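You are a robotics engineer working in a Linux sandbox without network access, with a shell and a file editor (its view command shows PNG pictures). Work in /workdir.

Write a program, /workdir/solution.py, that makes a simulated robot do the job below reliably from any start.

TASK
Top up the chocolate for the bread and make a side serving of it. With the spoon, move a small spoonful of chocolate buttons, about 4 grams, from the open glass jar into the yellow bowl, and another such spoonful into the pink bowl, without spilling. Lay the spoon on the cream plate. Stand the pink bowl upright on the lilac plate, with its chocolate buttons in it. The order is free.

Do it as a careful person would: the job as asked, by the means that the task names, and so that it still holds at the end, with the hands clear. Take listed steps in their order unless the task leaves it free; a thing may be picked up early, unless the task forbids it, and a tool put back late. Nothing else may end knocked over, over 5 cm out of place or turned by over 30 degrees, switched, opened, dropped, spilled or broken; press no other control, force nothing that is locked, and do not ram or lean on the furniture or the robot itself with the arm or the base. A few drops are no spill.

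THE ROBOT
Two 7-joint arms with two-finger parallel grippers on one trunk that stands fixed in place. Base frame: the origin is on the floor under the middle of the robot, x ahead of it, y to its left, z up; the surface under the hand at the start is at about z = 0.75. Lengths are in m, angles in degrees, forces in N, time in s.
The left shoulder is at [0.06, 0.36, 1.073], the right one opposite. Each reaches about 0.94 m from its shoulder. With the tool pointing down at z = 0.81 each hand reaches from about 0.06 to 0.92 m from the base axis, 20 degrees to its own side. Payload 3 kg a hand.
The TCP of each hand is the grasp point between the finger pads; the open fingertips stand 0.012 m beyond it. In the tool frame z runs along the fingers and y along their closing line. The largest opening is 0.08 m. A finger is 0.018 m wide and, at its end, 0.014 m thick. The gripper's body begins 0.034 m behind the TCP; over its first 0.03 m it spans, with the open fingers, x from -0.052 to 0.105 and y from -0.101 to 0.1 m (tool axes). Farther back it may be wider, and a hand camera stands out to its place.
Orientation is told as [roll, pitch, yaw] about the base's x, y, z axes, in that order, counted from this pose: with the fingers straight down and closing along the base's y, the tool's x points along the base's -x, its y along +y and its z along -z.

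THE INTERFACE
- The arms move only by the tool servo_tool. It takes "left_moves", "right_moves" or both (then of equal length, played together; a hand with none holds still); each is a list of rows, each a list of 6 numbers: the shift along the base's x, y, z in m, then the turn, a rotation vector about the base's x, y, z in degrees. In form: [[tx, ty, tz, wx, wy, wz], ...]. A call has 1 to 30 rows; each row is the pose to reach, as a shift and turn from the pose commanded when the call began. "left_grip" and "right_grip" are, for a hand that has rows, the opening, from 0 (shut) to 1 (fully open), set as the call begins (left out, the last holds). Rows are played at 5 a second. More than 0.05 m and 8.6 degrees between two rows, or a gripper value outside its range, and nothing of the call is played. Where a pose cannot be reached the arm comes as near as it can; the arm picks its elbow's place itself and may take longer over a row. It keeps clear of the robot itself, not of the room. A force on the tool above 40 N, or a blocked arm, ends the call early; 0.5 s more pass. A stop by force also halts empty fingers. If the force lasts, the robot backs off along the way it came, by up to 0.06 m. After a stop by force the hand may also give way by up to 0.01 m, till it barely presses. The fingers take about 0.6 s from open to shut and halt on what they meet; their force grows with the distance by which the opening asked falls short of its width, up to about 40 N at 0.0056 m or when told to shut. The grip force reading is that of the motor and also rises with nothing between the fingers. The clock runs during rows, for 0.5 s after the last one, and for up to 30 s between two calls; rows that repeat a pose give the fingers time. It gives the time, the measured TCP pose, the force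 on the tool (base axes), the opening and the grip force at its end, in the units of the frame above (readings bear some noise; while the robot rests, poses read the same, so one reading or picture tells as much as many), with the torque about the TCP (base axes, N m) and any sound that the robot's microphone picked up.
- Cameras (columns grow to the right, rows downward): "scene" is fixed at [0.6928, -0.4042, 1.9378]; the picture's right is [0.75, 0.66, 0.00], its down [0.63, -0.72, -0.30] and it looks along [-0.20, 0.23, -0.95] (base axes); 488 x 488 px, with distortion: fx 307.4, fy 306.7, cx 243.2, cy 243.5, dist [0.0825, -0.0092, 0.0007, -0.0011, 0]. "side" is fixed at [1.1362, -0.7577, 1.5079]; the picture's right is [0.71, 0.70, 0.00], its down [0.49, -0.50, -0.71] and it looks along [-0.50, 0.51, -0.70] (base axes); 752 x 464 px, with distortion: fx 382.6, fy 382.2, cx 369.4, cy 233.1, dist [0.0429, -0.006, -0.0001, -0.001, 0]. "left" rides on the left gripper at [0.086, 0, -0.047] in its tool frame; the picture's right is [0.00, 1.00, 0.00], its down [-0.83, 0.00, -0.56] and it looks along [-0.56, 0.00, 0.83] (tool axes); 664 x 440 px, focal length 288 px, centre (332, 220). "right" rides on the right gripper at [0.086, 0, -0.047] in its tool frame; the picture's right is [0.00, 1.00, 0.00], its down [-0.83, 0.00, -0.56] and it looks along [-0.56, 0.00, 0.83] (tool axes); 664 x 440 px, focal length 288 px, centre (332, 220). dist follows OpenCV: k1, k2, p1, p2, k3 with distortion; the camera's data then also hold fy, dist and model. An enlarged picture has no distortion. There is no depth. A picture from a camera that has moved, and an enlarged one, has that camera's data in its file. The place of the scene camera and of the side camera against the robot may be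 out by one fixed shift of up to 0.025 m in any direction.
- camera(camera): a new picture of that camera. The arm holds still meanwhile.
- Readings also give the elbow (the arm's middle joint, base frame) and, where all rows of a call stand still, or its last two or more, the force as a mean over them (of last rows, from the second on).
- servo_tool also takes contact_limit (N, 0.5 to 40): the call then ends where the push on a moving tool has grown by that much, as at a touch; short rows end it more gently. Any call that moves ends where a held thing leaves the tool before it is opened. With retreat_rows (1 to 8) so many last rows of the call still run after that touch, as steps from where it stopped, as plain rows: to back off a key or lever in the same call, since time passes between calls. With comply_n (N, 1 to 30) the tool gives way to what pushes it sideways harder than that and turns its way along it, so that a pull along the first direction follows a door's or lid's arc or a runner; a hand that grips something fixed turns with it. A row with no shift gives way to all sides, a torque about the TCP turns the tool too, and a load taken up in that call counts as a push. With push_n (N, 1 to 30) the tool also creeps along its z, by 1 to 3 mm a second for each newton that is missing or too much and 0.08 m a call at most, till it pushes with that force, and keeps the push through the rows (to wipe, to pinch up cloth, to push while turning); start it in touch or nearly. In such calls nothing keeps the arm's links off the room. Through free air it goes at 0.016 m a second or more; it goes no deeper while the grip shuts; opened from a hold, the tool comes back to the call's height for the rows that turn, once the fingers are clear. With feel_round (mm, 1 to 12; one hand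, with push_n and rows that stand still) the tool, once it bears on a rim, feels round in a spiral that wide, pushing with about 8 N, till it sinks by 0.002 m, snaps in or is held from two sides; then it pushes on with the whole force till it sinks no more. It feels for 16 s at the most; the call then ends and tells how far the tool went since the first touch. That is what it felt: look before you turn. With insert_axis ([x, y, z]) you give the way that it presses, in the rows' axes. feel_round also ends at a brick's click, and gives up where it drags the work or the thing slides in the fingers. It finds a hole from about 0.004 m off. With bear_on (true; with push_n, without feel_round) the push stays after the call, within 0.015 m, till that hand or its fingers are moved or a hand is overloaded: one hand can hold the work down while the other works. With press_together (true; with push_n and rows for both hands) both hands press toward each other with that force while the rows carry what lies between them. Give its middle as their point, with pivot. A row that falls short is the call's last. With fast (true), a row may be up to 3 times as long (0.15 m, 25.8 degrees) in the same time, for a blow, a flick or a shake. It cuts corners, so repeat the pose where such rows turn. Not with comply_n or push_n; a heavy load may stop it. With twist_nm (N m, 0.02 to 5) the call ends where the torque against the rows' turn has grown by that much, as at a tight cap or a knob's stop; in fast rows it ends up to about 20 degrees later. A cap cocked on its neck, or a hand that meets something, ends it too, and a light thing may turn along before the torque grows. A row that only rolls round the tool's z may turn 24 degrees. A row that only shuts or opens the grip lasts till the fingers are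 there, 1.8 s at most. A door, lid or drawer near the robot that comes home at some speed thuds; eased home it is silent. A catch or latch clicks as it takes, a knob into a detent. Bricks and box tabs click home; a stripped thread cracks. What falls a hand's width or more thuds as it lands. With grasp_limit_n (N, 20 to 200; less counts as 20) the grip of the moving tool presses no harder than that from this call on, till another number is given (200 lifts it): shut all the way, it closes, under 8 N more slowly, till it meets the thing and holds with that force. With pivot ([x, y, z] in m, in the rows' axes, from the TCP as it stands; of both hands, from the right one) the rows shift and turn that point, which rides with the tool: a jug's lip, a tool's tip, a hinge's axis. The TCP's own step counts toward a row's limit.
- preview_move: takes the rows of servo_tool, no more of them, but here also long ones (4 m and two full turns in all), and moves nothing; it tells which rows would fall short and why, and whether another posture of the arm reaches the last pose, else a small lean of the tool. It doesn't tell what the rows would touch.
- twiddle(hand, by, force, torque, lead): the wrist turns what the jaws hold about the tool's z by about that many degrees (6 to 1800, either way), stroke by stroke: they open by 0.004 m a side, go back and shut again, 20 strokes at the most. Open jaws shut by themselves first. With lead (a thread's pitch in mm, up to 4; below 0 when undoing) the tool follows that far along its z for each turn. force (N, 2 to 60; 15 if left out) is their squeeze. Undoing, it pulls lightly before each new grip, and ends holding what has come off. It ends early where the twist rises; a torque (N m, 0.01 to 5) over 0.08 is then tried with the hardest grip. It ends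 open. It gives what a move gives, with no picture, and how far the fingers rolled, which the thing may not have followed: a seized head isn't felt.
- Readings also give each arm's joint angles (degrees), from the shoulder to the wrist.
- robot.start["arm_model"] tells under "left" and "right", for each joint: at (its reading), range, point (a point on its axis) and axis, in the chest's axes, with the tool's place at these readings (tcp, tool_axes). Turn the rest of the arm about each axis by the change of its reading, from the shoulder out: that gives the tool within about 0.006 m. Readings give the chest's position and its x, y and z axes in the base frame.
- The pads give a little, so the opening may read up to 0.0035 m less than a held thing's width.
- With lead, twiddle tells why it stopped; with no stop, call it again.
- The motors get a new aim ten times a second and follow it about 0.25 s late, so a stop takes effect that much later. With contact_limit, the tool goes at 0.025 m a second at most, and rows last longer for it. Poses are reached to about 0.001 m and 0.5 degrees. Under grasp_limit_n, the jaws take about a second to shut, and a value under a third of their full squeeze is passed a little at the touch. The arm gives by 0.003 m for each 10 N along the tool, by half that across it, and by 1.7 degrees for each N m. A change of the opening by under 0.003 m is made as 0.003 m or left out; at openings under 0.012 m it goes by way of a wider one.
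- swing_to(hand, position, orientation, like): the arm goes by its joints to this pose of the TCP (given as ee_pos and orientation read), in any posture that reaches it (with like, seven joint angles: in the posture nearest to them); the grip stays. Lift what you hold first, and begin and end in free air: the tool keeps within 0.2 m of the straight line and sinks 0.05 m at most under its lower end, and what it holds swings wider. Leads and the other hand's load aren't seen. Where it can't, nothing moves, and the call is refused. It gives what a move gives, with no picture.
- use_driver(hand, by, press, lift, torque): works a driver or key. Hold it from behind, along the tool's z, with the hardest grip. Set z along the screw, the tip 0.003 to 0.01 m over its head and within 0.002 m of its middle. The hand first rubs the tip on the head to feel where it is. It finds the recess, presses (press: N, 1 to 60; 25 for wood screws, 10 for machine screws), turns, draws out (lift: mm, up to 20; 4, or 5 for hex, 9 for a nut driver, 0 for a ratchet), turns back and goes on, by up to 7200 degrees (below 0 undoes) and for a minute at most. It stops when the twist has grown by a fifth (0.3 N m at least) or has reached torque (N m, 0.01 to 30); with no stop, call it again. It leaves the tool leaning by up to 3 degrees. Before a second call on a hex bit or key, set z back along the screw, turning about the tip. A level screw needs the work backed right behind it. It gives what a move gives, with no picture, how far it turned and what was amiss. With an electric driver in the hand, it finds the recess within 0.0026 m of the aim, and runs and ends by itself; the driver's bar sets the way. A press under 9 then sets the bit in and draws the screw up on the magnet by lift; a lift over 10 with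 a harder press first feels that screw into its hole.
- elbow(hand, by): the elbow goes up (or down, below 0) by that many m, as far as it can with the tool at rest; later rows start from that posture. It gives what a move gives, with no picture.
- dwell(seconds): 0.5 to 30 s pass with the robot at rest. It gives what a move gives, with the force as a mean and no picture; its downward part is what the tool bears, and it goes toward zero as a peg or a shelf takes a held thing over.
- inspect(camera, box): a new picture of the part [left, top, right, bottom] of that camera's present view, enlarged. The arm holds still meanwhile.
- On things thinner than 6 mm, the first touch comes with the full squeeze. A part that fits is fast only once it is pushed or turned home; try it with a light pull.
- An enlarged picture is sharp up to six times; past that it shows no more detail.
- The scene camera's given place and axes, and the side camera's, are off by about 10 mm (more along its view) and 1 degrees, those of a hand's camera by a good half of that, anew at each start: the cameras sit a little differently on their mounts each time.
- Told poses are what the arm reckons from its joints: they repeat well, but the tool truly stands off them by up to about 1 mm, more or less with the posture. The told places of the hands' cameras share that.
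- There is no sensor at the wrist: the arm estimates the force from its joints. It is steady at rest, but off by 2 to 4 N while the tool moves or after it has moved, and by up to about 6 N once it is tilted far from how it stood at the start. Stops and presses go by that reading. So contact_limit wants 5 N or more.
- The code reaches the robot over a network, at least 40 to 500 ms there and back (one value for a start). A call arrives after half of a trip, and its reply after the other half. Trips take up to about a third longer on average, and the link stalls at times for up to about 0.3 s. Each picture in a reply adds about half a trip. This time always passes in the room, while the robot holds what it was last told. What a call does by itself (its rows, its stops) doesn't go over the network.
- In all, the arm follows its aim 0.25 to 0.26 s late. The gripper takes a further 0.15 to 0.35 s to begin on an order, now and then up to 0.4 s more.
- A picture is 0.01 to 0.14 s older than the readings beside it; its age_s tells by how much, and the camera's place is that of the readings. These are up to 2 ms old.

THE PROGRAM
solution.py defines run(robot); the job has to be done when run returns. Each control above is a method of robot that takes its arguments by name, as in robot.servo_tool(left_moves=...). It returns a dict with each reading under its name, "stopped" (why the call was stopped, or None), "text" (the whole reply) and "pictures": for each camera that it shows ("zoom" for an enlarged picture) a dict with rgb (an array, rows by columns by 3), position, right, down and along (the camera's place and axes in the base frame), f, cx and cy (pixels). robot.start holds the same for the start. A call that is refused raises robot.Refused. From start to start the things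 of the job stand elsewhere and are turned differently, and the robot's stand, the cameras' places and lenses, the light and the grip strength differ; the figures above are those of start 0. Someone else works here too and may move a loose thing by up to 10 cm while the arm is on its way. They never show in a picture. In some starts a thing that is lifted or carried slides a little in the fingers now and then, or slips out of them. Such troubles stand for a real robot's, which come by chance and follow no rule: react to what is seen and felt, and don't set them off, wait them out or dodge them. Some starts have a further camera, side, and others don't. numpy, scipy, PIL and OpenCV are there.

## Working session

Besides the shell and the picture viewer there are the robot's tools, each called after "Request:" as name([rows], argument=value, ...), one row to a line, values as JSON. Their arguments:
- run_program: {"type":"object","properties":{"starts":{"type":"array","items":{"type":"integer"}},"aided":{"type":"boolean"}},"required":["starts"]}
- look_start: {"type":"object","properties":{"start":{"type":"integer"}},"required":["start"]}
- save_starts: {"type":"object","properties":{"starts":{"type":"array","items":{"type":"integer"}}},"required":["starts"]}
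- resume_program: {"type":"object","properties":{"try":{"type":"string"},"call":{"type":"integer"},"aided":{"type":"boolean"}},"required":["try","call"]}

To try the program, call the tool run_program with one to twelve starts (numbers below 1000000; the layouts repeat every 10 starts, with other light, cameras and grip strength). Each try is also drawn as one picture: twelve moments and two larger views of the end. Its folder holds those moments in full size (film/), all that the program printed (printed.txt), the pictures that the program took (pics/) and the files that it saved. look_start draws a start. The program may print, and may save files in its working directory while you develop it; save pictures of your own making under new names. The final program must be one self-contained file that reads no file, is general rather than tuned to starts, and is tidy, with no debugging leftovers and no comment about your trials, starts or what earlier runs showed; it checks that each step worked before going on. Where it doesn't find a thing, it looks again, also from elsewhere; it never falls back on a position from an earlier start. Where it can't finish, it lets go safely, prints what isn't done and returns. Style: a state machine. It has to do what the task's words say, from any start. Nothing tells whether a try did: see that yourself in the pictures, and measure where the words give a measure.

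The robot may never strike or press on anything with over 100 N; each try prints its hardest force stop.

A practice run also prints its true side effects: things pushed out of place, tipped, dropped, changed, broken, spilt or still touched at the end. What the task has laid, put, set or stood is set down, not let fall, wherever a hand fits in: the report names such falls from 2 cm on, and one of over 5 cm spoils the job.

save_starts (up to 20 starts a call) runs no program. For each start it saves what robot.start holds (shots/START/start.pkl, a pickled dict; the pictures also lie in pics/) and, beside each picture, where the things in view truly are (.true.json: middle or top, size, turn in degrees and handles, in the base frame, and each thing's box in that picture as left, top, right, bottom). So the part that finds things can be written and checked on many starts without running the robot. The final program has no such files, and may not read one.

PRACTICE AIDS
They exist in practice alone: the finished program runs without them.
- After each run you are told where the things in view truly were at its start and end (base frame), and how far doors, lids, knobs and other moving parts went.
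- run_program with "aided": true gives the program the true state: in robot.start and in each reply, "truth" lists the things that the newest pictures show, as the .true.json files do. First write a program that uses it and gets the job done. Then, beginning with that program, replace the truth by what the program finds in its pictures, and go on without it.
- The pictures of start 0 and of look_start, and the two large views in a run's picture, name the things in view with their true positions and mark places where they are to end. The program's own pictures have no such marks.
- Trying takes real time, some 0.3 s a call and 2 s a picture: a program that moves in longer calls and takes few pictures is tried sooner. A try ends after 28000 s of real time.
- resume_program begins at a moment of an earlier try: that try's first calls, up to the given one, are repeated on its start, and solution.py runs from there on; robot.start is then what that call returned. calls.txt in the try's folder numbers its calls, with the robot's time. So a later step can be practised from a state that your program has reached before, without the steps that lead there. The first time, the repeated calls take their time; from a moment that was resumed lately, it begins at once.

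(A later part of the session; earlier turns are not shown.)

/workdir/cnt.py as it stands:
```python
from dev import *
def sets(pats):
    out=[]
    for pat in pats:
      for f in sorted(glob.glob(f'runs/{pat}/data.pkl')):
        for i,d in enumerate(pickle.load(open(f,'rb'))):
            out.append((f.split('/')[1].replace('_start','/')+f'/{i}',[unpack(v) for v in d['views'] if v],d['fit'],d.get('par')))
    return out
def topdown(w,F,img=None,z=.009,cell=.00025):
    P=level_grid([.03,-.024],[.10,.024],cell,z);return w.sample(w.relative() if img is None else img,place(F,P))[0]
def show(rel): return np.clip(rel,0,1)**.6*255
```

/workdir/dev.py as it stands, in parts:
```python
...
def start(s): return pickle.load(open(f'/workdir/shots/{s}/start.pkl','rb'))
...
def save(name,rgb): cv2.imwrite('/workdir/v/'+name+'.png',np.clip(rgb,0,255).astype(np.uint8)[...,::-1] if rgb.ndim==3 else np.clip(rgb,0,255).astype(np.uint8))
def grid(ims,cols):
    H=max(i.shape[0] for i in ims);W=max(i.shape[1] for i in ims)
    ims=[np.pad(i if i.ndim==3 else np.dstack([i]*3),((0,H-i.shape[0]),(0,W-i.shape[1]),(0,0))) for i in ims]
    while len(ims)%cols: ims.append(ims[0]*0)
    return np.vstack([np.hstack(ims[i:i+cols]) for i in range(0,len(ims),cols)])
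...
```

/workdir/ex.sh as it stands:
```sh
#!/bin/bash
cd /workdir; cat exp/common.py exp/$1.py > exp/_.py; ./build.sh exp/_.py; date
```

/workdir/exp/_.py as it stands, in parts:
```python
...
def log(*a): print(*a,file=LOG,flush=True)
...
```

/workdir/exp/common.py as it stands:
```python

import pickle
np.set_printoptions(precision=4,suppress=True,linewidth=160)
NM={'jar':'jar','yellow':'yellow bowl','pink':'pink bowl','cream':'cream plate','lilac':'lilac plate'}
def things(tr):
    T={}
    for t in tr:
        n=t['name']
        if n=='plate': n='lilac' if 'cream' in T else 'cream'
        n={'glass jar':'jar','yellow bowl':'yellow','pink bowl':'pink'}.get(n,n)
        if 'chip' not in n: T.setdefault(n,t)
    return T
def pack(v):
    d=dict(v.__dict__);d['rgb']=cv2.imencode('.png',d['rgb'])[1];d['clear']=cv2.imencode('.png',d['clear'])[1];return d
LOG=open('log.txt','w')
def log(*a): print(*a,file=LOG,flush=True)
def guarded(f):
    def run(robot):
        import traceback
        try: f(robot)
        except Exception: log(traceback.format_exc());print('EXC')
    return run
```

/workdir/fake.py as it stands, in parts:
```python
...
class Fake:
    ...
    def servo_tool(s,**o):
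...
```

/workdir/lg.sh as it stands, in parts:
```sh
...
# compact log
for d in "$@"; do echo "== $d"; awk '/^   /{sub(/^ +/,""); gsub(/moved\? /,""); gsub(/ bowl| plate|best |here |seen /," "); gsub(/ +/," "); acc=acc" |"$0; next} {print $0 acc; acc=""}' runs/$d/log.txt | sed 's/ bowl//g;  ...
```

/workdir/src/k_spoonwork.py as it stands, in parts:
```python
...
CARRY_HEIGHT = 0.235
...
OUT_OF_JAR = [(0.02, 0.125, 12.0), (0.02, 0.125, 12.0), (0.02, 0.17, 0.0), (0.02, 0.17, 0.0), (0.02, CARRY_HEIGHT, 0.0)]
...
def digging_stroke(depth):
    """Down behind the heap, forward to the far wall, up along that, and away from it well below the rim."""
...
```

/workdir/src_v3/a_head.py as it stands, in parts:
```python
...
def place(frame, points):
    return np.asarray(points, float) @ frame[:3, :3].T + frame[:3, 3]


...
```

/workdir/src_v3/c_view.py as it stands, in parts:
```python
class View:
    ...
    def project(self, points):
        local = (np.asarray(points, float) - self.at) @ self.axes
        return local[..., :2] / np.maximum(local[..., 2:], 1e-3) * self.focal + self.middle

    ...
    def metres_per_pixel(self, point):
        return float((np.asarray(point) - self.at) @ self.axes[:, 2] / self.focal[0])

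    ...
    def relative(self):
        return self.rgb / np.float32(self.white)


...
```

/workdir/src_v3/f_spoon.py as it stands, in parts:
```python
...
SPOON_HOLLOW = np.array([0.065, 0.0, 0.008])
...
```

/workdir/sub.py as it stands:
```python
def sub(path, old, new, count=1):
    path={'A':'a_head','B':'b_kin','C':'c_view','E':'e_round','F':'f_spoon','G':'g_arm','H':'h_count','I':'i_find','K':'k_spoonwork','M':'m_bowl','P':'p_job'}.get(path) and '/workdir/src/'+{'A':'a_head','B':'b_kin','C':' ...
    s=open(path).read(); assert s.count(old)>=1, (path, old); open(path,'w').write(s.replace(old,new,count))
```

View /workdir/v/a.png

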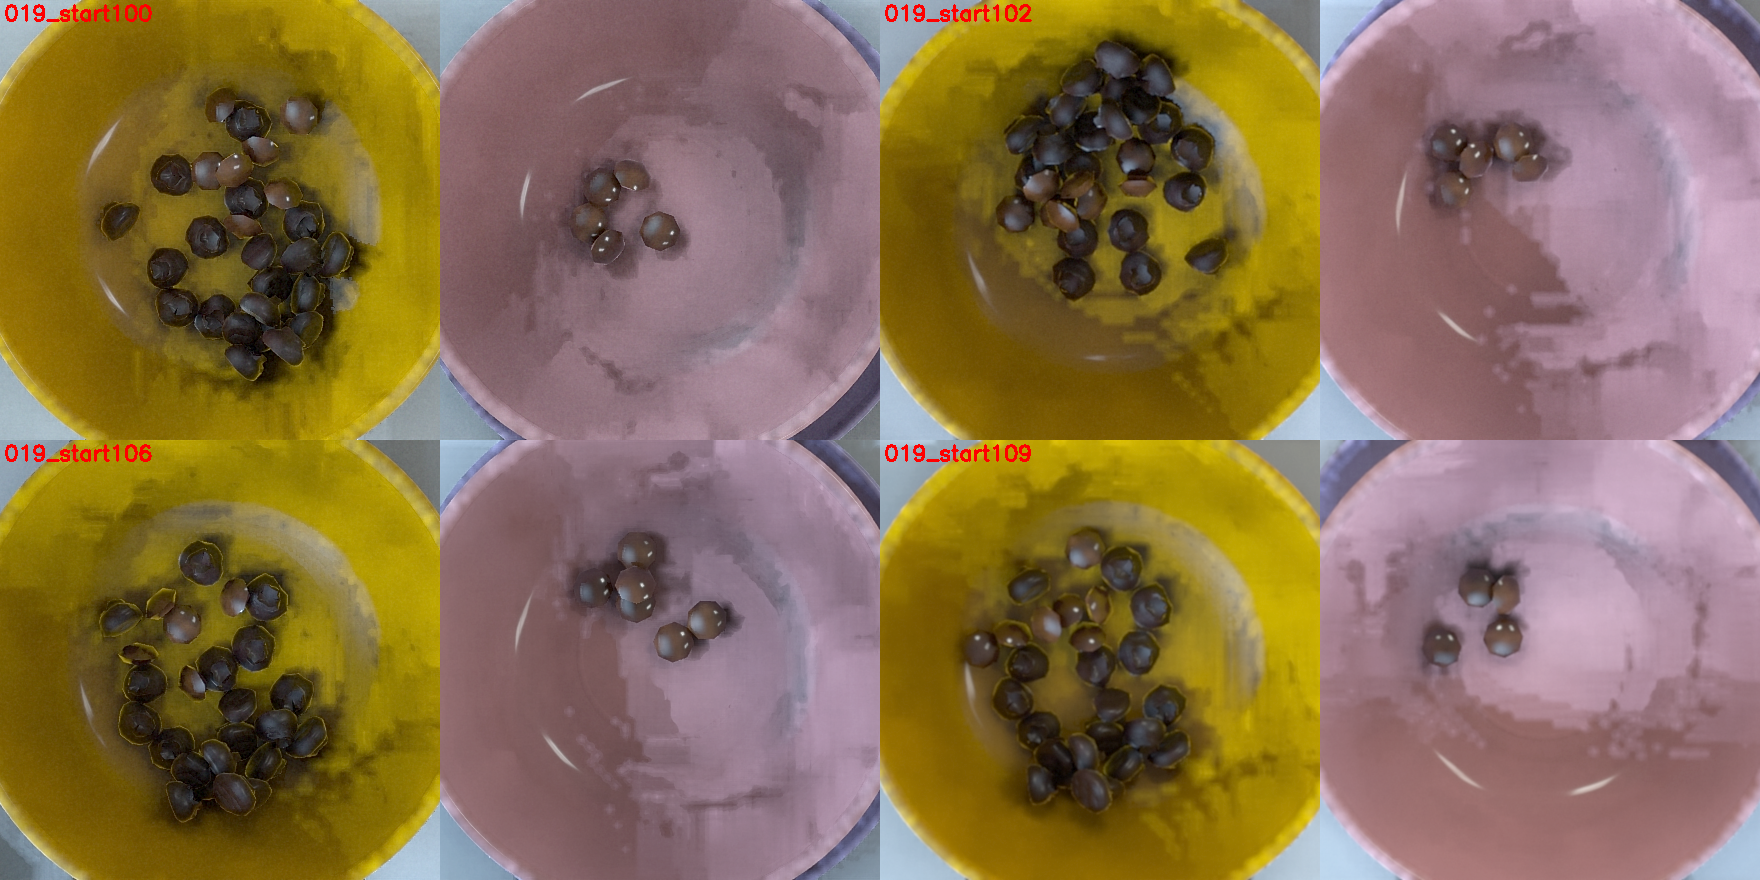

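```bash
cd /workdir && export OMP_NUM_THREADS=1 && cat > t16.py <<'E'
from cnt import *
S={s[0]:s for s in sets(['018*','019*'])}
ims=[]
for n in sys.argv[1:]:
    _,V,F,par=S[n];w=V[1]
    mpp=w.metres_per_pixel(place(F,SPOON_HOLLOW));print(n,mpp,w.white)
    u=w.project(place(F,[.07,0,.008])).astype(int);r=int(.025/mpp)
    im=np.pad(w.relative(),((r,r),(r,r),(0,0)))[u[1]:u[1]+2*r,u[0]:u[0]+2*r]
    im=cv2.resize(im,(250,250),interpolation=cv2.INTER_AREA)
    L=np.log(cv2.GaussianBlur(im,(0,0),.8)+.02)
    cm=lambda x,a,b:cv2.applyColorMap(np.clip((x-a)/(b-a)*255,0,255).astype(np.uint8),cv2.COLORMAP_TURBO)[...,::-1]
    g=lambda x:np.hypot(cv2.Sobel(x,-1,1,0),cv2.Sobel(x,-1,0,1))/8
    ims+=[show(im),cm(L[...,0]-L[...,2],0,1.4),cm(L[...,0]-L[...,1],0,1),cm(L[...,2],-3.5,-.5),cm(im[...,0]-im[...,2],0,.35),np.clip(g(L[...,2])/.1,0,1)*255,np.clip(g(L[...,1])/.1,0,1)*255]
save('a',grid(ims,7))
E
python t16.py 018/7/10 018/7/9 019/100/4 019/102/2 019/106/3 019/109/3
```

```text
018/7/10 0.00022304539601943987 [161. 193. 225.]
018/7/9 0.00022387355967776396 [163. 195. 229.]
019/100/4 0.00022318963657546361 [136. 156. 169.]
019/102/2 0.0002248998264681646 [168. 194. 223.]
019/106/3 0.0002238483449422506 [131. 156. 178.]
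019/109/3 0.00022266718077295586 [182. 212. 238.]
```

View /workdir/v/a.png

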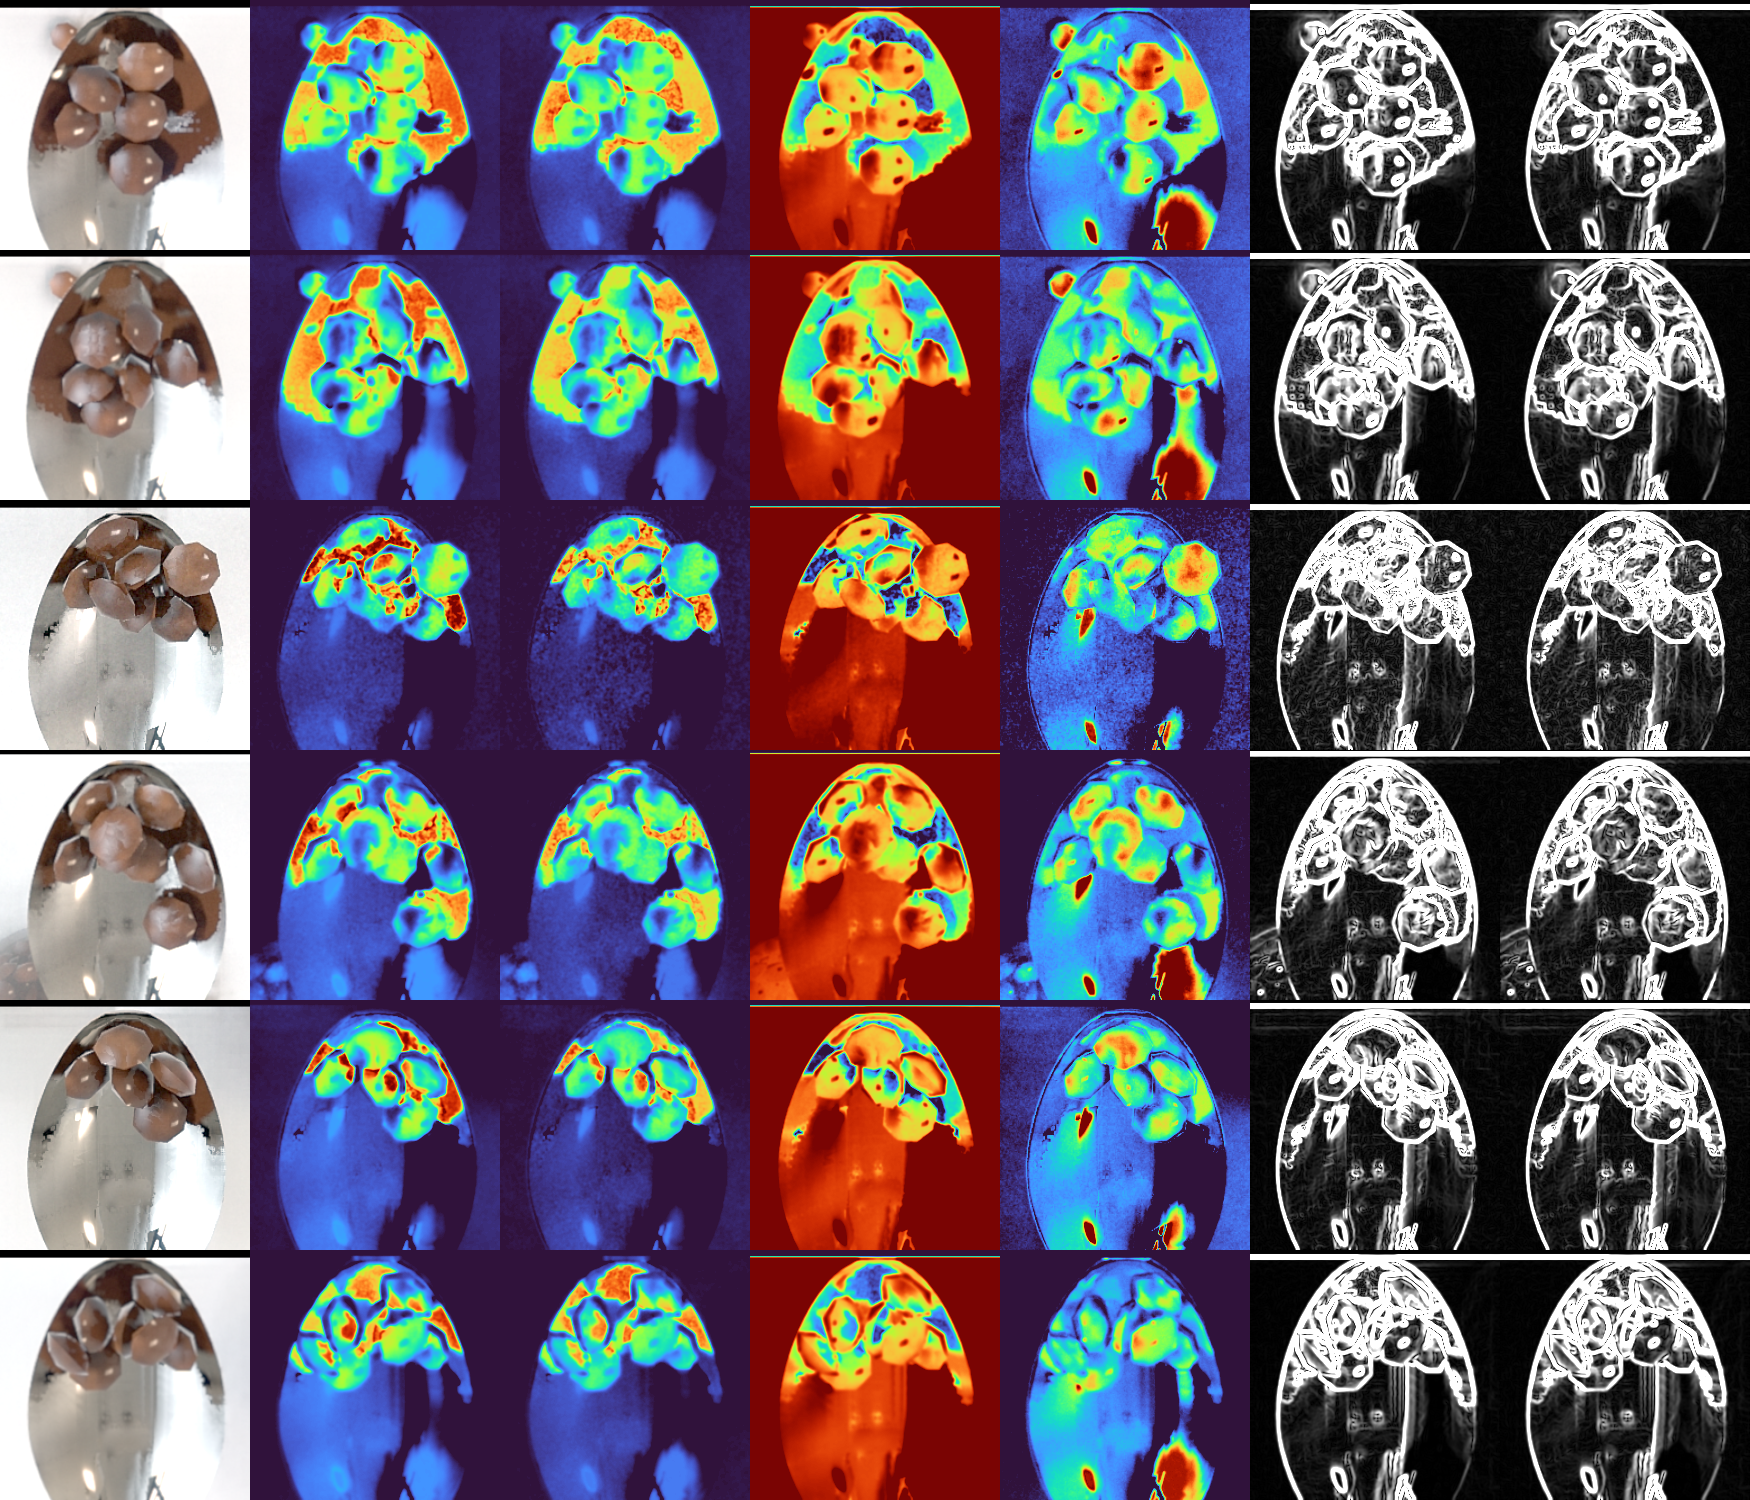

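```bash
cd /workdir && export OMP_NUM_THREADS=1 && python - <<'E'
from sub import sub
sub('K','''OUT_OF_JAR = [(0.02, 0.125, 12.0), (0.02, 0.125, 12.0), (0.02, 0.17, 0.0), (0.02, 0.17, 0.0), (0.02, CARRY_HEIGHT, 0.0)]
''','''OUT_OF_JAR = [(0.02, 0.125, 12.0), (0.02, 0.17, 0.0)]
SETTLE = [(0.02, 0.29, -26.0)] * 3 + [(0.02, CARRY_HEIGHT, 0.0)]
''')
sub('K','digging_stroke(depth) + OUT_OF_JAR)','digging_stroke(depth) + OUT_OF_JAR + SETTLE)')
E
time python t8.py;  ./ex.sh full
```

```text
0 l-lrlrl-l-l-lrlr h -85 35 v+++ j-90/37 v+++ j-90/35 j-90/37 v+++ y-90/44 v+++ j-90/35 v+++ p-100/25 v+++ flatlay True plate 0 -15 bowl right 6
1 lrlrlrlrlrlrlrlr h -85 35 v+++ j-90/26 v+++ j-80/37 j-90/26 v+++ y-90/51 v+++ j-90/26 v+++ p-110/22 v+++ flatlay True plate 0 -15 bowl right 6
2 ----lr-r----lr-r free ([0.5, -0.22], 30) h -85 35 v+++ j-90/33 v+++ j-90/36 j-90/33 v+++ y-110/55 v+++ j-90/33 v+++ p-100/25 v+++ flatlay True plate 0 -15 bowl right 6
3 lrlrl-lrlrlr---- h -85 35 v+++ j-90/45 v+++ j-90/51 j-90/45 v+++ y-90/25 v+++ j-90/45 v+++ p-100/27 v+++ flatlay True plate 0 -15 bowl right 5
4 lr-r-rlr-rl--rlr h -85 35 v+++ j-90/40 v+++ j-90/48 j-90/40 v+++ y-80/46 v+++ j-90/38 v+++ p-100/21 v+++ flatlay True plate 0 -15 bowl right 6
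5 -rlrlr-rlr-r-r-r h -85 35 v+++ j-90/32 v+++ j-90/27 j-90/32 v+++ y-90/52 v+++ j-90/29 v+++ p-100/27 v+++ flatlay True plate 0 -15 bowl right 6
6 lrlrlr-rlrlrlr-r h -85 35 v+++ j-90/39 v+++ j-90/32 j-90/39 v+++ y-90/53 v+++ j-90/39 v+++ p-90/21 v+++ flatlay True plate 0 -15 bowl right 6
7 lrlrlrlrlrlrlrlr h -85 35 v+++ j-90/40 v+++ j-90/50 j-90/40 v+++ y-80/45 v+++ j-90/37 v+++ p-100/26 v+++ flatlay True plate 0 -15 bowl right 8
8 lrlrlrlrlrl-lrlr h -85 35 v+++ j-90/43 v+++ j-90/48 j-90/43 v+++ y-120/43 v+++ j-90/43 v+++ p-120/23 v+++ flatlay True plate 0 -150 bowl right 6
9 ---r-r-------r-r h -85 35 v+++ j-90/40 v+++ j-90/36 j-90/40 v+++ y-90/25 v+++ j-90/39 v+++ p-140/24 v+++ flatlay True 'NoneType' object is not subscriptable 5
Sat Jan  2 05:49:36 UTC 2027
real	0m42.098s
user	1m10.795s
sys	0m0.354s
```

```bash
cd /workdir && sed -i 's/SETTLE = \[(0.02, 0.29, -26.0)\]/SETTLE = [(0.02, 0.305, -26.0)]/' src/k_spoonwork.py && ./ex.sh full
```

```text
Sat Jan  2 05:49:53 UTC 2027
```

Request:
run_program(starts=[101,103,104,105,107,108], aided=true)

```text
start 101: the program ran to its end; ended at 888 s after 413 calls; force stops 0; side effects: none; picture: runs/020_start101/film.png
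truly, at the start (base frame, m): spoon middle [0.406, 0.185, 0.759], turned -21.0 degrees; glass jar middle [0.64, 0.45, 0.804], turned 99.0 degrees; yellow bowl middle [0.606, 0.037, 0.775], turned -90.0 degrees; pink bowl middle [0.353, 0.005, 0.775], turned 24.0 degrees; plate middle [0.435, -0.343, 0.759], turned -14.0 degrees; plate middle [0.851, -0.228, 0.759], turned 88.0 degrees; chocolate chip middle [0.602, 0.067, 0.76], turned -33.0 degrees; chocolate chip middle [0.578, 0.047, 0.76], turned -50.0 degrees; chocolate chip middle [0.589, 0.052, 0.76], turned -25.0 degrees; chocolate chip middle [0.568, 0.025, 0.767], turned -122.0 degrees; chocolate chip middle [0.578, 0.016, 0.773], turned -26.0 degrees; chocolate chip middle [0.576, 0.028, 0.764], turned -18.0 degrees; chocolate chip middle [0.584, 0.023, 0.769], turned 67.0 degrees; chocolate chip middle [0.577, 0.036, 0.76], turned 175.0 degrees; chocolate chip middle [0.615, 0.053, 0.759], turned -90.0 degrees; chocolate chip middle [0.602, 0.038, 0.759], turned -179.0 degrees
truly, at the end (base frame, m): spoon middle [0.407, -0.336, 0.772], turned -15.0 degrees; glass jar middle [0.64, 0.442, 0.804], turned 99.0 degrees; yellow bowl middle [0.606, 0.037, 0.775], turned -90.0 degrees; pink bowl middle [0.852, -0.23, 0.785], turned -74.0 degrees; plate middle [0.435, -0.343, 0.759], turned -14.0 degrees; plate middle [0.851, -0.228, 0.759], turned 88.0 degrees
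hand_over: the left hand didn't get hold of the spoon
hand_over: the left hand didn't get hold of the spoon
hand_over: the left hand didn't get hold of the spoon
hand_over: the left hand didn't get hold of the spoon
fetch_spoon: the right arm was stopped: stopped in row 5 (right hand): the held thing left the tool; the commanded pose is now the measured one
Done: the yellow bowl got about 4.2 g
Done: the pink bowl got about 3.5 g
Done: laying the spoon on the cream plate
Done: standing the pink bowl on the lilac plate

start 103: the program ran to its end; ended at 592 s after 337 calls; force stops 0; side effects: none; picture: runs/020_start103/film.png
truly, at the start (base frame, m): spoon middle [0.465, 0.255, 0.759], turned -113.0 degrees; glass jar middle [0.59, 0.331, 0.804], turned 104.0 degrees; yellow bowl middle [0.467, 0.053, 0.775], turned -36.0 degrees; pink bowl middle [0.345, -0.225, 0.775], turned 123.0 degrees; plate middle [0.555, -0.167, 0.759], turned 16.0 degrees; plate middle [0.739, -0.453, 0.759], turned -98.0 degrees; chocolate chip middle [0.74, 0.023, 0.777], turned -166.0 degrees; chocolate chip middle [0.756, 0.028, 0.777], turned 117.0 degrees; chocolate chip middle [0.751, 0.021, 0.779], turned -147.0 degrees; chocolate chip middle [0.772, 0.036, 0.777], turned 97.0 degrees; chocolate chip middle [0.773, 0.061, 0.765], turned 127.0 degrees; chocolate chip middle [0.763, 0.018, 0.777], turned 141.0 degrees; chocolate chip middle [0.477, 0.068, 0.759], turned -95.0 degrees; chocolate chip middle [0.725, 0.008, 0.766], turned 155.0 degrees; chocolate chip middle [0.753, 0.006, 0.777], turned 18.0 degrees; chocolate chip middle [0.773, 0.017, 0.779], turned 137.0 degrees
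truly, at the end (base frame, m): spoon middle [0.533, -0.161, 0.772], turned -15.0 degrees; glass jar middle [0.589, 0.323, 0.804], turned 105.0 degrees; yellow bowl middle [0.467, 0.053, 0.775], turned -36.0 degrees; pink bowl middle [0.739, -0.454, 0.785], turned 147.0 degrees; plate middle [0.555, -0.167, 0.759], turned 16.0 degrees; plate middle [0.739, -0.453, 0.759], turned -98.0 degrees
hand_over: the left hand didn't get hold of the spoon
hand_over: the left hand didn't get hold of the spoon
Done: the yellow bowl got about 4.2 g
Done: the pink bowl got about 3.5 g
Done: laying the spoon on the cream plate
Done: standing the pink bowl on the lilac plate

start 104: the program ran to its end; ended at 479 s after 260 calls; force stops 0; side effects: none; picture: runs/020_start104/film.png
truly, at the start (base frame, m): spoon middle [0.422, 0.238, 0.759], turned 89.0 degrees; glass jar middle [0.667, 0.27, 0.804], turned 103.0 degrees; yellow bowl middle [0.636, -0.08, 0.775], turned -84.0 degrees; pink bowl middle [0.38, -0.028, 0.775], turned 36.0 degrees; plate middle [0.504, -0.297, 0.759], turned -120.0 degrees; plate middle [0.783, -0.358, 0.759], turned 128.0 degrees; chocolate chip middle [0.611, -0.104, 0.773], turned -19.0 degrees; chocolate chip middle [0.6, -0.094, 0.767], turned -121.0 degrees; chocolate chip middle [0.616, -0.095, 0.769], turned 72.0 degrees; chocolate chip middle [0.608, -0.091, 0.764], turned -12.0 degrees; chocolate chip middle [0.619, -0.107, 0.759], turned -163.0 degrees; chocolate chip middle [0.631, -0.113, 0.76], turned -15.0 degrees; chocolate chip middle [0.628, -0.104, 0.762], turned 162.0 degrees; chocolate chip middle [0.62, -0.095, 0.759], turned -124.0 degrees; chocolate chip middle [0.608, -0.084, 0.76], turned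 -179.0 degrees; chocolate chip middle [0.627, -0.092, 0.759], turned -26.0 degrees
truly, at the end (base frame, m): spoon middle [0.48, -0.291, 0.772], turned -15.0 degrees; glass jar middle [0.667, 0.269, 0.804], turned 103.0 degrees; yellow bowl middle [0.636, -0.08, 0.775], turned -84.0 degrees; pink bowl middle [0.782, -0.358, 0.785], turned 136.0 degrees; plate middle [0.504, -0.297, 0.759], turned -120.0 degrees; plate middle [0.783, -0.358, 0.759], turned 128.0 degrees
Done: the yellow bowl got about 4.2 g
Done: the pink bowl got about 3.5 g
Done: laying the spoon on the cream plate
Done: standing the pink bowl on the lilac plate

start 105: the program ran to its end; ended at 990 s after 446 calls; force stops 0; side effects: none; picture: runs/020_start105/film.png
truly, at the start (base frame, m): spoon middle [0.342, 0.181, 0.759], turned -79.0 degrees; glass jar middle [0.703, 0.314, 0.804], turned 52.0 degrees; yellow bowl middle [0.61, 0.012, 0.775], turned 59.0 degrees; pink bowl middle [0.388, -0.092, 0.775], turned -95.0 degrees; plate middle [0.458, -0.313, 0.759], turned 154.0 degrees; plate middle [0.767, -0.453, 0.759], turned 3.0 degrees; chocolate chip middle [0.594, 0.021, 0.759], turned 0.0 degrees; chocolate chip middle [0.608, 0.02, 0.759], turned 55.0 degrees; chocolate chip middle [0.644, 0.015, 0.773], turned 124.0 degrees; chocolate chip middle [0.621, 0.03, 0.759], turned 21.0 degrees; chocolate chip middle [0.594, 0.003, 0.759], turned 59.0 degrees; chocolate chip middle [0.63, 0.026, 0.762], turned -55.0 degrees; chocolate chip middle [0.636, 0.012, 0.769], turned -145.0 degrees; chocolate chip middle [0.633, 0.035, 0.76], turned 128.0 degrees; chocolate chip middle [0.624, 0.016, 0.759], turned 117.0 degrees; chocolate chip middle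 [0.613, 0.009, 0.759], turned -30.0 degrees
truly, at the end (base frame, m): spoon middle [0.432, -0.306, 0.772], turned -15.0 degrees; glass jar middle [0.703, 0.314, 0.804], turned 52.0 degrees; yellow bowl middle [0.61, 0.012, 0.775], turned 59.0 degrees; pink bowl middle [0.772, -0.45, 0.785], turned -52.0 degrees; plate middle [0.458, -0.313, 0.759], turned 154.0 degrees; plate middle [0.767, -0.453, 0.759], turned 3.0 degrees
fetch_spoon: the right arm was stopped: stopped in row 5 (right hand): the held thing left the tool; the commanded pose is now the measured one
hand_over: the left hand didn't get hold of the spoon
hand_over: the left hand didn't get hold of the spoon
hand_over: the left hand didn't get hold of the spoon
hand_over: the left hand didn't get hold of the spoon
Done: the yellow bowl got about 4.2 g
Done: the pink bowl got about 4.2 g
Done: laying the spoon on the cream plate
Done: standing the pink bowl on the lilac plate

start 107: the program ran to its end; ended at 639 s after 350 calls; force stops 0; side effects: none; picture: runs/020_start107/film.png
truly, at the start (base frame, m): spoon middle [0.416, 0.23, 0.759], turned 18.0 degrees; glass jar middle [0.678, 0.238, 0.804], turned 34.0 degrees; yellow bowl middle [0.632, -0.018, 0.775], turned -44.0 degrees; pink bowl middle [0.388, -0.086, 0.775], turned 39.0 degrees; plate middle [0.452, -0.317, 0.759], turned 123.0 degrees; plate middle [0.935, -0.288, 0.759], turned -3.0 degrees; chocolate chip middle [0.607, 0.001, 0.76], turned 13.0 degrees; chocolate chip middle [0.627, 0.0, 0.759], turned -44.0 degrees; chocolate chip middle [0.61, -0.019, 0.76], turned 21.0 degrees; chocolate chip middle [0.628, -0.053, 0.773], turned 21.0 degrees; chocolate chip middle [0.614, -0.052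, 0.767], turned -81.0 degrees; chocolate chip middle [0.644, -0.005, 0.759], turned -103.0 degrees; chocolate chip middle [0.605, -0.03, 0.76], turned -4.0 degrees; chocolate chip middle [0.628, -0.02, 0.759], turned -132.0 degrees; chocolate chip middle [0.641, -0.018, 0.759], turned -47.0 degrees; chocolate chip middle [0.626, -0.043, 0.769], turned 112.0 degrees
truly, at the end (base frame, m): spoon middle [0.429, -0.31, 0.772], turned -15.0 degrees; glass jar middle [0.678, 0.235, 0.804], turned 33.0 degrees; yellow bowl middle [0.631, -0.021, 0.775], turned -44.0 degrees; pink bowl middle [0.932, -0.286, 0.785], turned 159.0 degrees; plate middle [0.452, -0.317, 0.759], turned 123.0 degrees; plate middle [0.935, -0.288, 0.759], turned -3.0 degrees
hand_over: the left hand didn't get hold of the spoon
hand_over: the left hand didn't get hold of the spoon
hand_over: the left hand didn't get hold of the spoon
hand_over: the left hand didn't get hold of the spoon
Done: the yellow bowl got about 4.2 g
Done: the pink bowl got about 4.2 g
Done: laying the spoon on the cream plate
Done: standing the pink bowl on the lilac plate

start 108: the program ran to its end; ended at 820 s after 461 calls; force stops 0; side effects: none; picture: runs/020_start108/film.png
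truly, at the start (base frame, m): spoon middle [0.373, 0.258, 0.759], turned 49.0 degrees; glass jar middle [0.582, 0.299, 0.804], turned -87.0 degrees; yellow bowl middle [0.556, -0.014, 0.775], turned -90.0 degrees; pink bowl middle [0.293, -0.049, 0.775], turned -49.0 degrees; plate middle [0.4, -0.367, 0.759], turned 43.0 degrees; plate middle [0.81, -0.365, 0.759], turned -64.0 degrees; chocolate chip middle [0.69, 0.073, 0.777], turned -166.0 degrees; chocolate chip middle [0.701, 0.071, 0.779], turned -147.0 degrees; chocolate chip middle [0.706, 0.078, 0.777], turned 117.0 degrees; chocolate chip middle [0.692, 0.047, 0.777], turned 84.0 degrees; chocolate chip middle [0.675, 0.058, 0.766], turned 155.0 degrees; chocolate chip middle [0.703, 0.056, 0.777], turned 18.0 degrees; chocolate chip middle [0.713, 0.068, 0.777], turned 141.0 degrees; chocolate chip middle [0.722, 0.086, 0.777], turned 97.0 degrees; chocolate chip middle [0.675, 0.047, 0.766], turned -94.0 degrees; chocolate chip middle [0.723, 0.067, 0.779], turned 137.0 degrees
truly, at the end (base frame, m): spoon middle [0.469, 0.14, 0.759], turned 60.0 degrees; glass jar middle [0.582, 0.299, 0.804], turned -87.0 degrees; yellow bowl middle [0.556, -0.014, 0.775], turned -90.0 degrees; pink bowl middle [0.293, -0.049, 0.775], turned -49.0 degrees; plate middle [0.4, -0.367, 0.759], turned 43.0 degrees; plate middle [0.81, -0.365, 0.759], turned -64.0 degrees
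hand_over: the left hand didn't get hold of the spoon
hand_over: the left hand didn't get hold of the spoon
hand_over: the left hand didn't get hold of the spoon
hand_over: the left hand didn't get hold of the spoon
hand_over: the left hand didn't get hold of the spoon
hand_over: the left hand didn't get hold of the spoon
hand_over: the left hand didn't get hold of the spoon
hand_over: the left hand didn't get hold of the spoon
hand_over: the left hand didn't get hold of the spoon
hand_over: the left hand didn't get hold of the spoon
hand_over: the left hand didn't get hold of the spoon
hand_over: the left hand didn't get hold of the spoon
hand_over: the left hand didn't get hold of the spoon
hand_over: the left hand didn't get hold of the spoon
hand_over: the left hand didn't get hold of the spoon
Not done: the yellow bowl got about 0.0 g
Not done: the pink bowl got about 0.0 g
Not done: laying the spoon on the cream plate
Not done: standing the pink bowl on the lilac plate
```

```bash
cd /workdir; for s in 101 103 105 107 108; do grep -E "seat|!!|hand_|shift|fetch_sp" runs/020_start$s/log.txt | sed 's/ bowl//g; s/cpu [0-9.]*//; s/[{}'"'"']//g; s/  */ /g; s/Trouble(.*spoon")/miss/' | cut -c1-130 | head -22 | tr '\n' '|'; echo; echo; done; grep -n -B1 -A12 "camera" runs/020_start108/calls.txt | sed -n '/ 9[0-9]\.[0-9] s/,/ 12[0-9]\.[0-9] s/p' | head -30
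```

```text
105 fetch_spoon -> choose right (0.014, 180) 0.0055| seat (0.31, -5) (0.35, -7) -7.4|123 hand_over !! miss 0.0342 0.0053| seat (0.28, 4) (0.34, -1) -7.4|144 hand_over !! miss 0.034 0.0053|175 shift_spoon -> choose |209 fetch_spoon -> choose right (0.014, 180) 0.0055| seat (0.32, -5) (0.36, -8) -8.1|229 hand_over !! miss 0.034 0.0053| seat (0.28, 5) (0.34, 0) -8.1|250 hand_over !! miss 0.0344 0.0053|281 shift_spoon -> choose |313 fetch_spoon !! Trouble(the right arm was stopped: stopped in row 5 (right hand): the held thing left the tool; the commanded p|361 fetch_spoon -> choose right (0.014, 180) 0.0055| seat (0.35, -1) (0.36, -3) -0.0|390 hand_over -> choose left (-0.077, None) 0.0027|733 inspect -> hand_back 0 yellow: 6, pink: 5 slip [-1.3, -0.6, -5.5, -1.5, -1.1, -0.5] d 0.0141 0.0027|762 hand_back -> choose right (0.014, 0) 0.005|

94 fetch_spoon -> choose right (0.014, 180) 0.0058| seat (0.24, 0) (0.29, -9) -8.9|112 hand_over !! miss 0.0346 0.0058| seat (0.27, 2) (0.29, 1) -8.9|131 hand_over !! miss 0.0338 0.0058|156 shift_spoon -> choose |181 fetch_spoon -> choose right (0.014, 180) 0.0058| seat (0.27, -3) (0.29, -5) -0.1|203 hand_over -> choose left (-0.077, None) 0.0029|461 inspect -> hand_back 0 yellow: 6, pink: 5 slip [-0.6, -1.3, -3.4, 0.1, -1.7, -0.5] d 0.0165 0.0029|486 hand_back -> choose right (0.014, 0) 0.0058|

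113 fetch_spoon !! Trouble(the right arm was stopped: stopped in row 5 (right hand): the held thing left the tool; the commanded p|161 fetch_spoon -> choose right (0.014, 180) 0.0053| seat (0.29, -3) (0.37, -8) -7.6|180 hand_over !! miss 0.034 0.0053| seat (0.28, 4) (0.34, 0) -7.6|202 hand_over !! miss 0.0337 0.0053|230 shift_spoon -> choose |260 fetch_spoon -> choose right (0.014, 180) 0.0056| seat (0.27, -4) (0.34, -7) -6.9|278 hand_over !! miss 0.0337 0.0056| seat (0.28, 2) (0.31, 0) -6.9|300 hand_over !! miss 0.0343 0.0056|329 shift_spoon -> choose |358 fetch_spoon -> choose right (0.014, 180) 0.0056| seat (0.34, -4) (0.35, -6) -0.4|383 hand_over -> choose left (-0.077, None) 0.0026|833 inspect -> hand_back 0 yellow: 6, pink: 6 slip [-0.8, -1.3, -2.2, -0.6, -1.1, 0.2] d 0.0153 0.0026|862 hand_back -> choose right (0.014, 0) 0.0053|

91 fetch_spoon -> choose right (0.014, 180) 0.0055| seat (0.34, -6) (0.37, -7) -7.4|107 hand_over !! miss 0.0339 0.0055| seat (0.33, 2) (0.35, 0) -7.4|125 hand_over !! miss 0.0335 0.0055|150 shift_spoon -> choose |175 fetch_spoon -> choose right (0.014, 180) 0.0056| seat (0.32, -5) (0.37, -8) -8.0|190 hand_over !! miss 0.0338 0.0056| seat (0.34, 6) (0.36, 0) -8.0|209 hand_over !! miss 0.0337 0.0056|234 shift_spoon -> choose |259 fetch_spoon -> choose right (0.014, 180) 0.0056| seat (0.34, -6) (0.34, -6) -0.3|282 hand_over -> choose left (-0.077, None) 0.0027|505 inspect -> hand_back 0 yellow: 6, pink: 6 slip [1.3, -0.7, -3.3, -0.6, -2.4, 0.6] d 0.0161 0.0027|532 hand_back -> choose right (0.014, 0) 0.0055|

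92 fetch_spoon -> choose right (0.014, 180) 0.0055| seat (0.33, -3) (0.37, -8) -7.9|110 hand_over !! miss 0.0343 0.0055| seat (0.31, 6) (0.33, 2) -7.9|129 hand_over !! miss 0.0343 0.0055|158 shift_spoon -> choose |188 fetch_spoon -> choose right (0.014, 180) 0.0053| seat (0.3, -4) (0.37, -8) -7.6|205 hand_over !! miss 0.0337 0.0053| seat (0.32, 6) (0.35, 0) -7.6|223 hand_over !! miss 0.0345 0.0053|252 shift_spoon -> choose |282 fetch_spoon -> choose right (0.014, 180) 0.0053| seat (0.29, -3) (0.35, -7) -6.7|300 hand_over !! miss 0.0345 0.0053| seat (0.33, 3) (0.34, 0) -6.7|320 hand_over !! miss 0.0341 0.0055|348 shift_spoon -> choose |378 fetch_spoon -> choose right (0.014, 180) 0.0055| seat (0.29, -2) (0.37, -8) -7.9|396 hand_over !! miss 0.0339 0.0055| seat (0.27, 4) (0.35, 1) -7.9|

56-56 91.9 s servo_tool
57-57 93.0 s servo_tool
58-58 95.7 s swing_to
59-59 96.7 s servo_tool
60:60 96.9 s camera
61-61 99.6 s servo_tool
62-62 102.9 s swing_to
63-63 104.6 s servo_tool
64-64 106.3 s servo_tool
65-65 108.0 s servo_tool
66-66 109.7 s servo_tool
67-67 111.4 s servo_tool
68-68 112.3 s servo_tool
69-69 113.2 s servo_tool
70-70 115.5 s servo_tool
71-71 116.5 s servo_tool
72-72 117.6 s swing_to
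73-73 118.5 s servo_tool
74:74 118.7 s camera
75-75 121.3 s servo_tool
```

```bash
cd /workdir && cat > solution.py <<'E'
import numpy as np
def run(robot):
    p0=np.array(robot.start['left_ee_pos'])
    def show(n,r): print(n,r['stopped'],'gap',r['left_finger_gap'],r['right_finger_gap'],'F',r['left_ft_force'],r['right_ft_force'],'d',((np.array(r['left_ee_pos'])-p0)*1000).round(1),r['left_orientation'])
    show('start',robot.start)
    Z=[[0]*6]*5
    for k in range(2): show('shut',robot.servo_tool(left_moves=Z,left_grip=0))
    show('open',robot.servo_tool(left_moves=Z,left_grip=.45))
    for k in range(3): show('comply',robot.servo_tool(left_moves=Z*2,left_grip=0,comply_n=5))
    show('free',robot.servo_tool(right_moves=Z,right_grip=.4))
E
```

```text
(no output)
```

Request:
resume_program(try="020_start108", call=64, aided=true)

```text
start 108: the program ran to its end; ended at 123 s after 7 calls; force stops 0; side effects: spoon was dropped, not set down; spoon was let fall 16 cm into its place; picture: runs/021_start108/film.png
truly, at the start (base frame, m): spoon middle [0.373, 0.258, 0.759], turned 49.0 degrees; glass jar middle [0.582, 0.299, 0.804], turned -87.0 degrees; yellow bowl middle [0.556, -0.014, 0.775], turned -90.0 degrees; pink bowl middle [0.293, -0.049, 0.775], turned -49.0 degrees; plate middle [0.4, -0.367, 0.759], turned 43.0 degrees; plate middle [0.81, -0.365, 0.759], turned -64.0 degrees; chocolate chip middle [0.69, 0.073, 0.777], turned -166.0 degrees; chocolate chip middle [0.701, 0.071, 0.779], turned -147.0 degrees; chocolate chip middle [0.706, 0.078, 0.777], turned 117.0 degrees; chocolate chip middle [0.692, 0.047, 0.777], turned 84.0 degrees; chocolate chip middle [0.675, 0.058, 0.766], turned 155.0 degrees; chocolate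 chip middle [0.703, 0.056, 0.777], turned 18.0 degrees; chocolate chip middle [0.713, 0.068, 0.777], turned 141.0 degrees; chocolate chip middle [0.722, 0.086, 0.777], turned 97.0 degrees; chocolate chip middle [0.675, 0.047, 0.766], turned -94.0 degrees; chocolate chip middle [0.723, 0.067, 0.779], turned 137.0 degrees
truly, at the end (base frame, m): spoon middle [0.544, 0.035, 0.795], turned -80.0 degrees; glass jar middle [0.582, 0.299, 0.804], turned -87.0 degrees; yellow bowl middle [0.558, -0.013, 0.775], turned -86.0 degrees; pink bowl middle [0.293, -0.049, 0.775], turned -49.0 degrees; plate middle [0.4, -0.367, 0.759], turned 43.0 degrees; plate middle [0.81, -0.365, 0.759], turned -64.0 degrees; chocolate chip middle [0.558, 0.025, 0.763], turned -122.0 degrees; chocolate chip middle [0.534, 0.017, 0.763], turned -79.0 degrees; chocolate chip middle [0.529, 0.007, 0.761], turned -19.0 degrees; chocolate chip middle [0.544, 0.014, 0.76], turned 147.0 degrees; chocolate chip middle [0.554, 0.018, 0.76], turned -143.0 degrees; chocolate chip middle [0.538, 0.006, 0.759], turned -36.0 degrees; chocolate chip middle [0.564, 0.019, 0.759], turned -151.0 degrees; chocolate chip middle [0.573, 0.017, 0.762], turned 29.0 degrees; chocolate chip middle [0.532, -0.003, 0.76], turned 152.0 degrees; chocolate chip middle [0.561, 0.01, 0.759], turned -161.0 degrees
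start stopped in row 5 (left hand): the force on the tool changed by as much as was asked; the commanded pose now lies on the row's line, as far along as the tool got gap 0.0343 0.0055 F [-1.0, 2.6, -0.4] [-1.2, 1.4, 0.1] d [0. 0. 0.] [-56.5, 0.1, 4.8]
shut None gap 0.0 0.0055 F [-1.1, 1.8, -0.8] [-1.5, 2.1, 0.3] d [0. 0. 0.] [-56.5, 0.1, 4.8]
shut None gap 0.0 0.0055 F [-1.3, 1.8, -1.0] [-1.5, 2.1, 0.3] d [0. 0. 0.] [-56.5, 0.1, 4.8]
open None gap 0.0361 0.0055 F [-1.0, 1.8, -1.3] [-1.7, 2.0, 0.7] d [-0.1 -0.1  0.1] [-56.6, 0.6, 4.8]
comply None gap 0.0 0.0055 F [-1.1, 1.5, -1.2] [-1.6, 2.2, 0.6] d [-0.1 -0.1  0.1] [-56.6, 0.6, 4.8]
comply None gap 0.0 0.0055 F [-1.2, 1.5, -1.2] [-1.6, 2.2, 0.4] d [-0.1 -0.1  0.1] [-56.6, 0.6, 4.8]
comply None gap 0.0 0.0055 F [-1.1, 1.5, -1.2] [-1.7, 2.2, 0.5] d [-0.1 -0.1  0.1] [-56.6, 0.6, 4.8]
free None gap 0.0 0.0323 F [-1.2, 1.5, -1.1] [-1.7, 2.1, 1.0] d [-0.1 -0.1  0.1] [-56.6, 0.6, 4.8]
```

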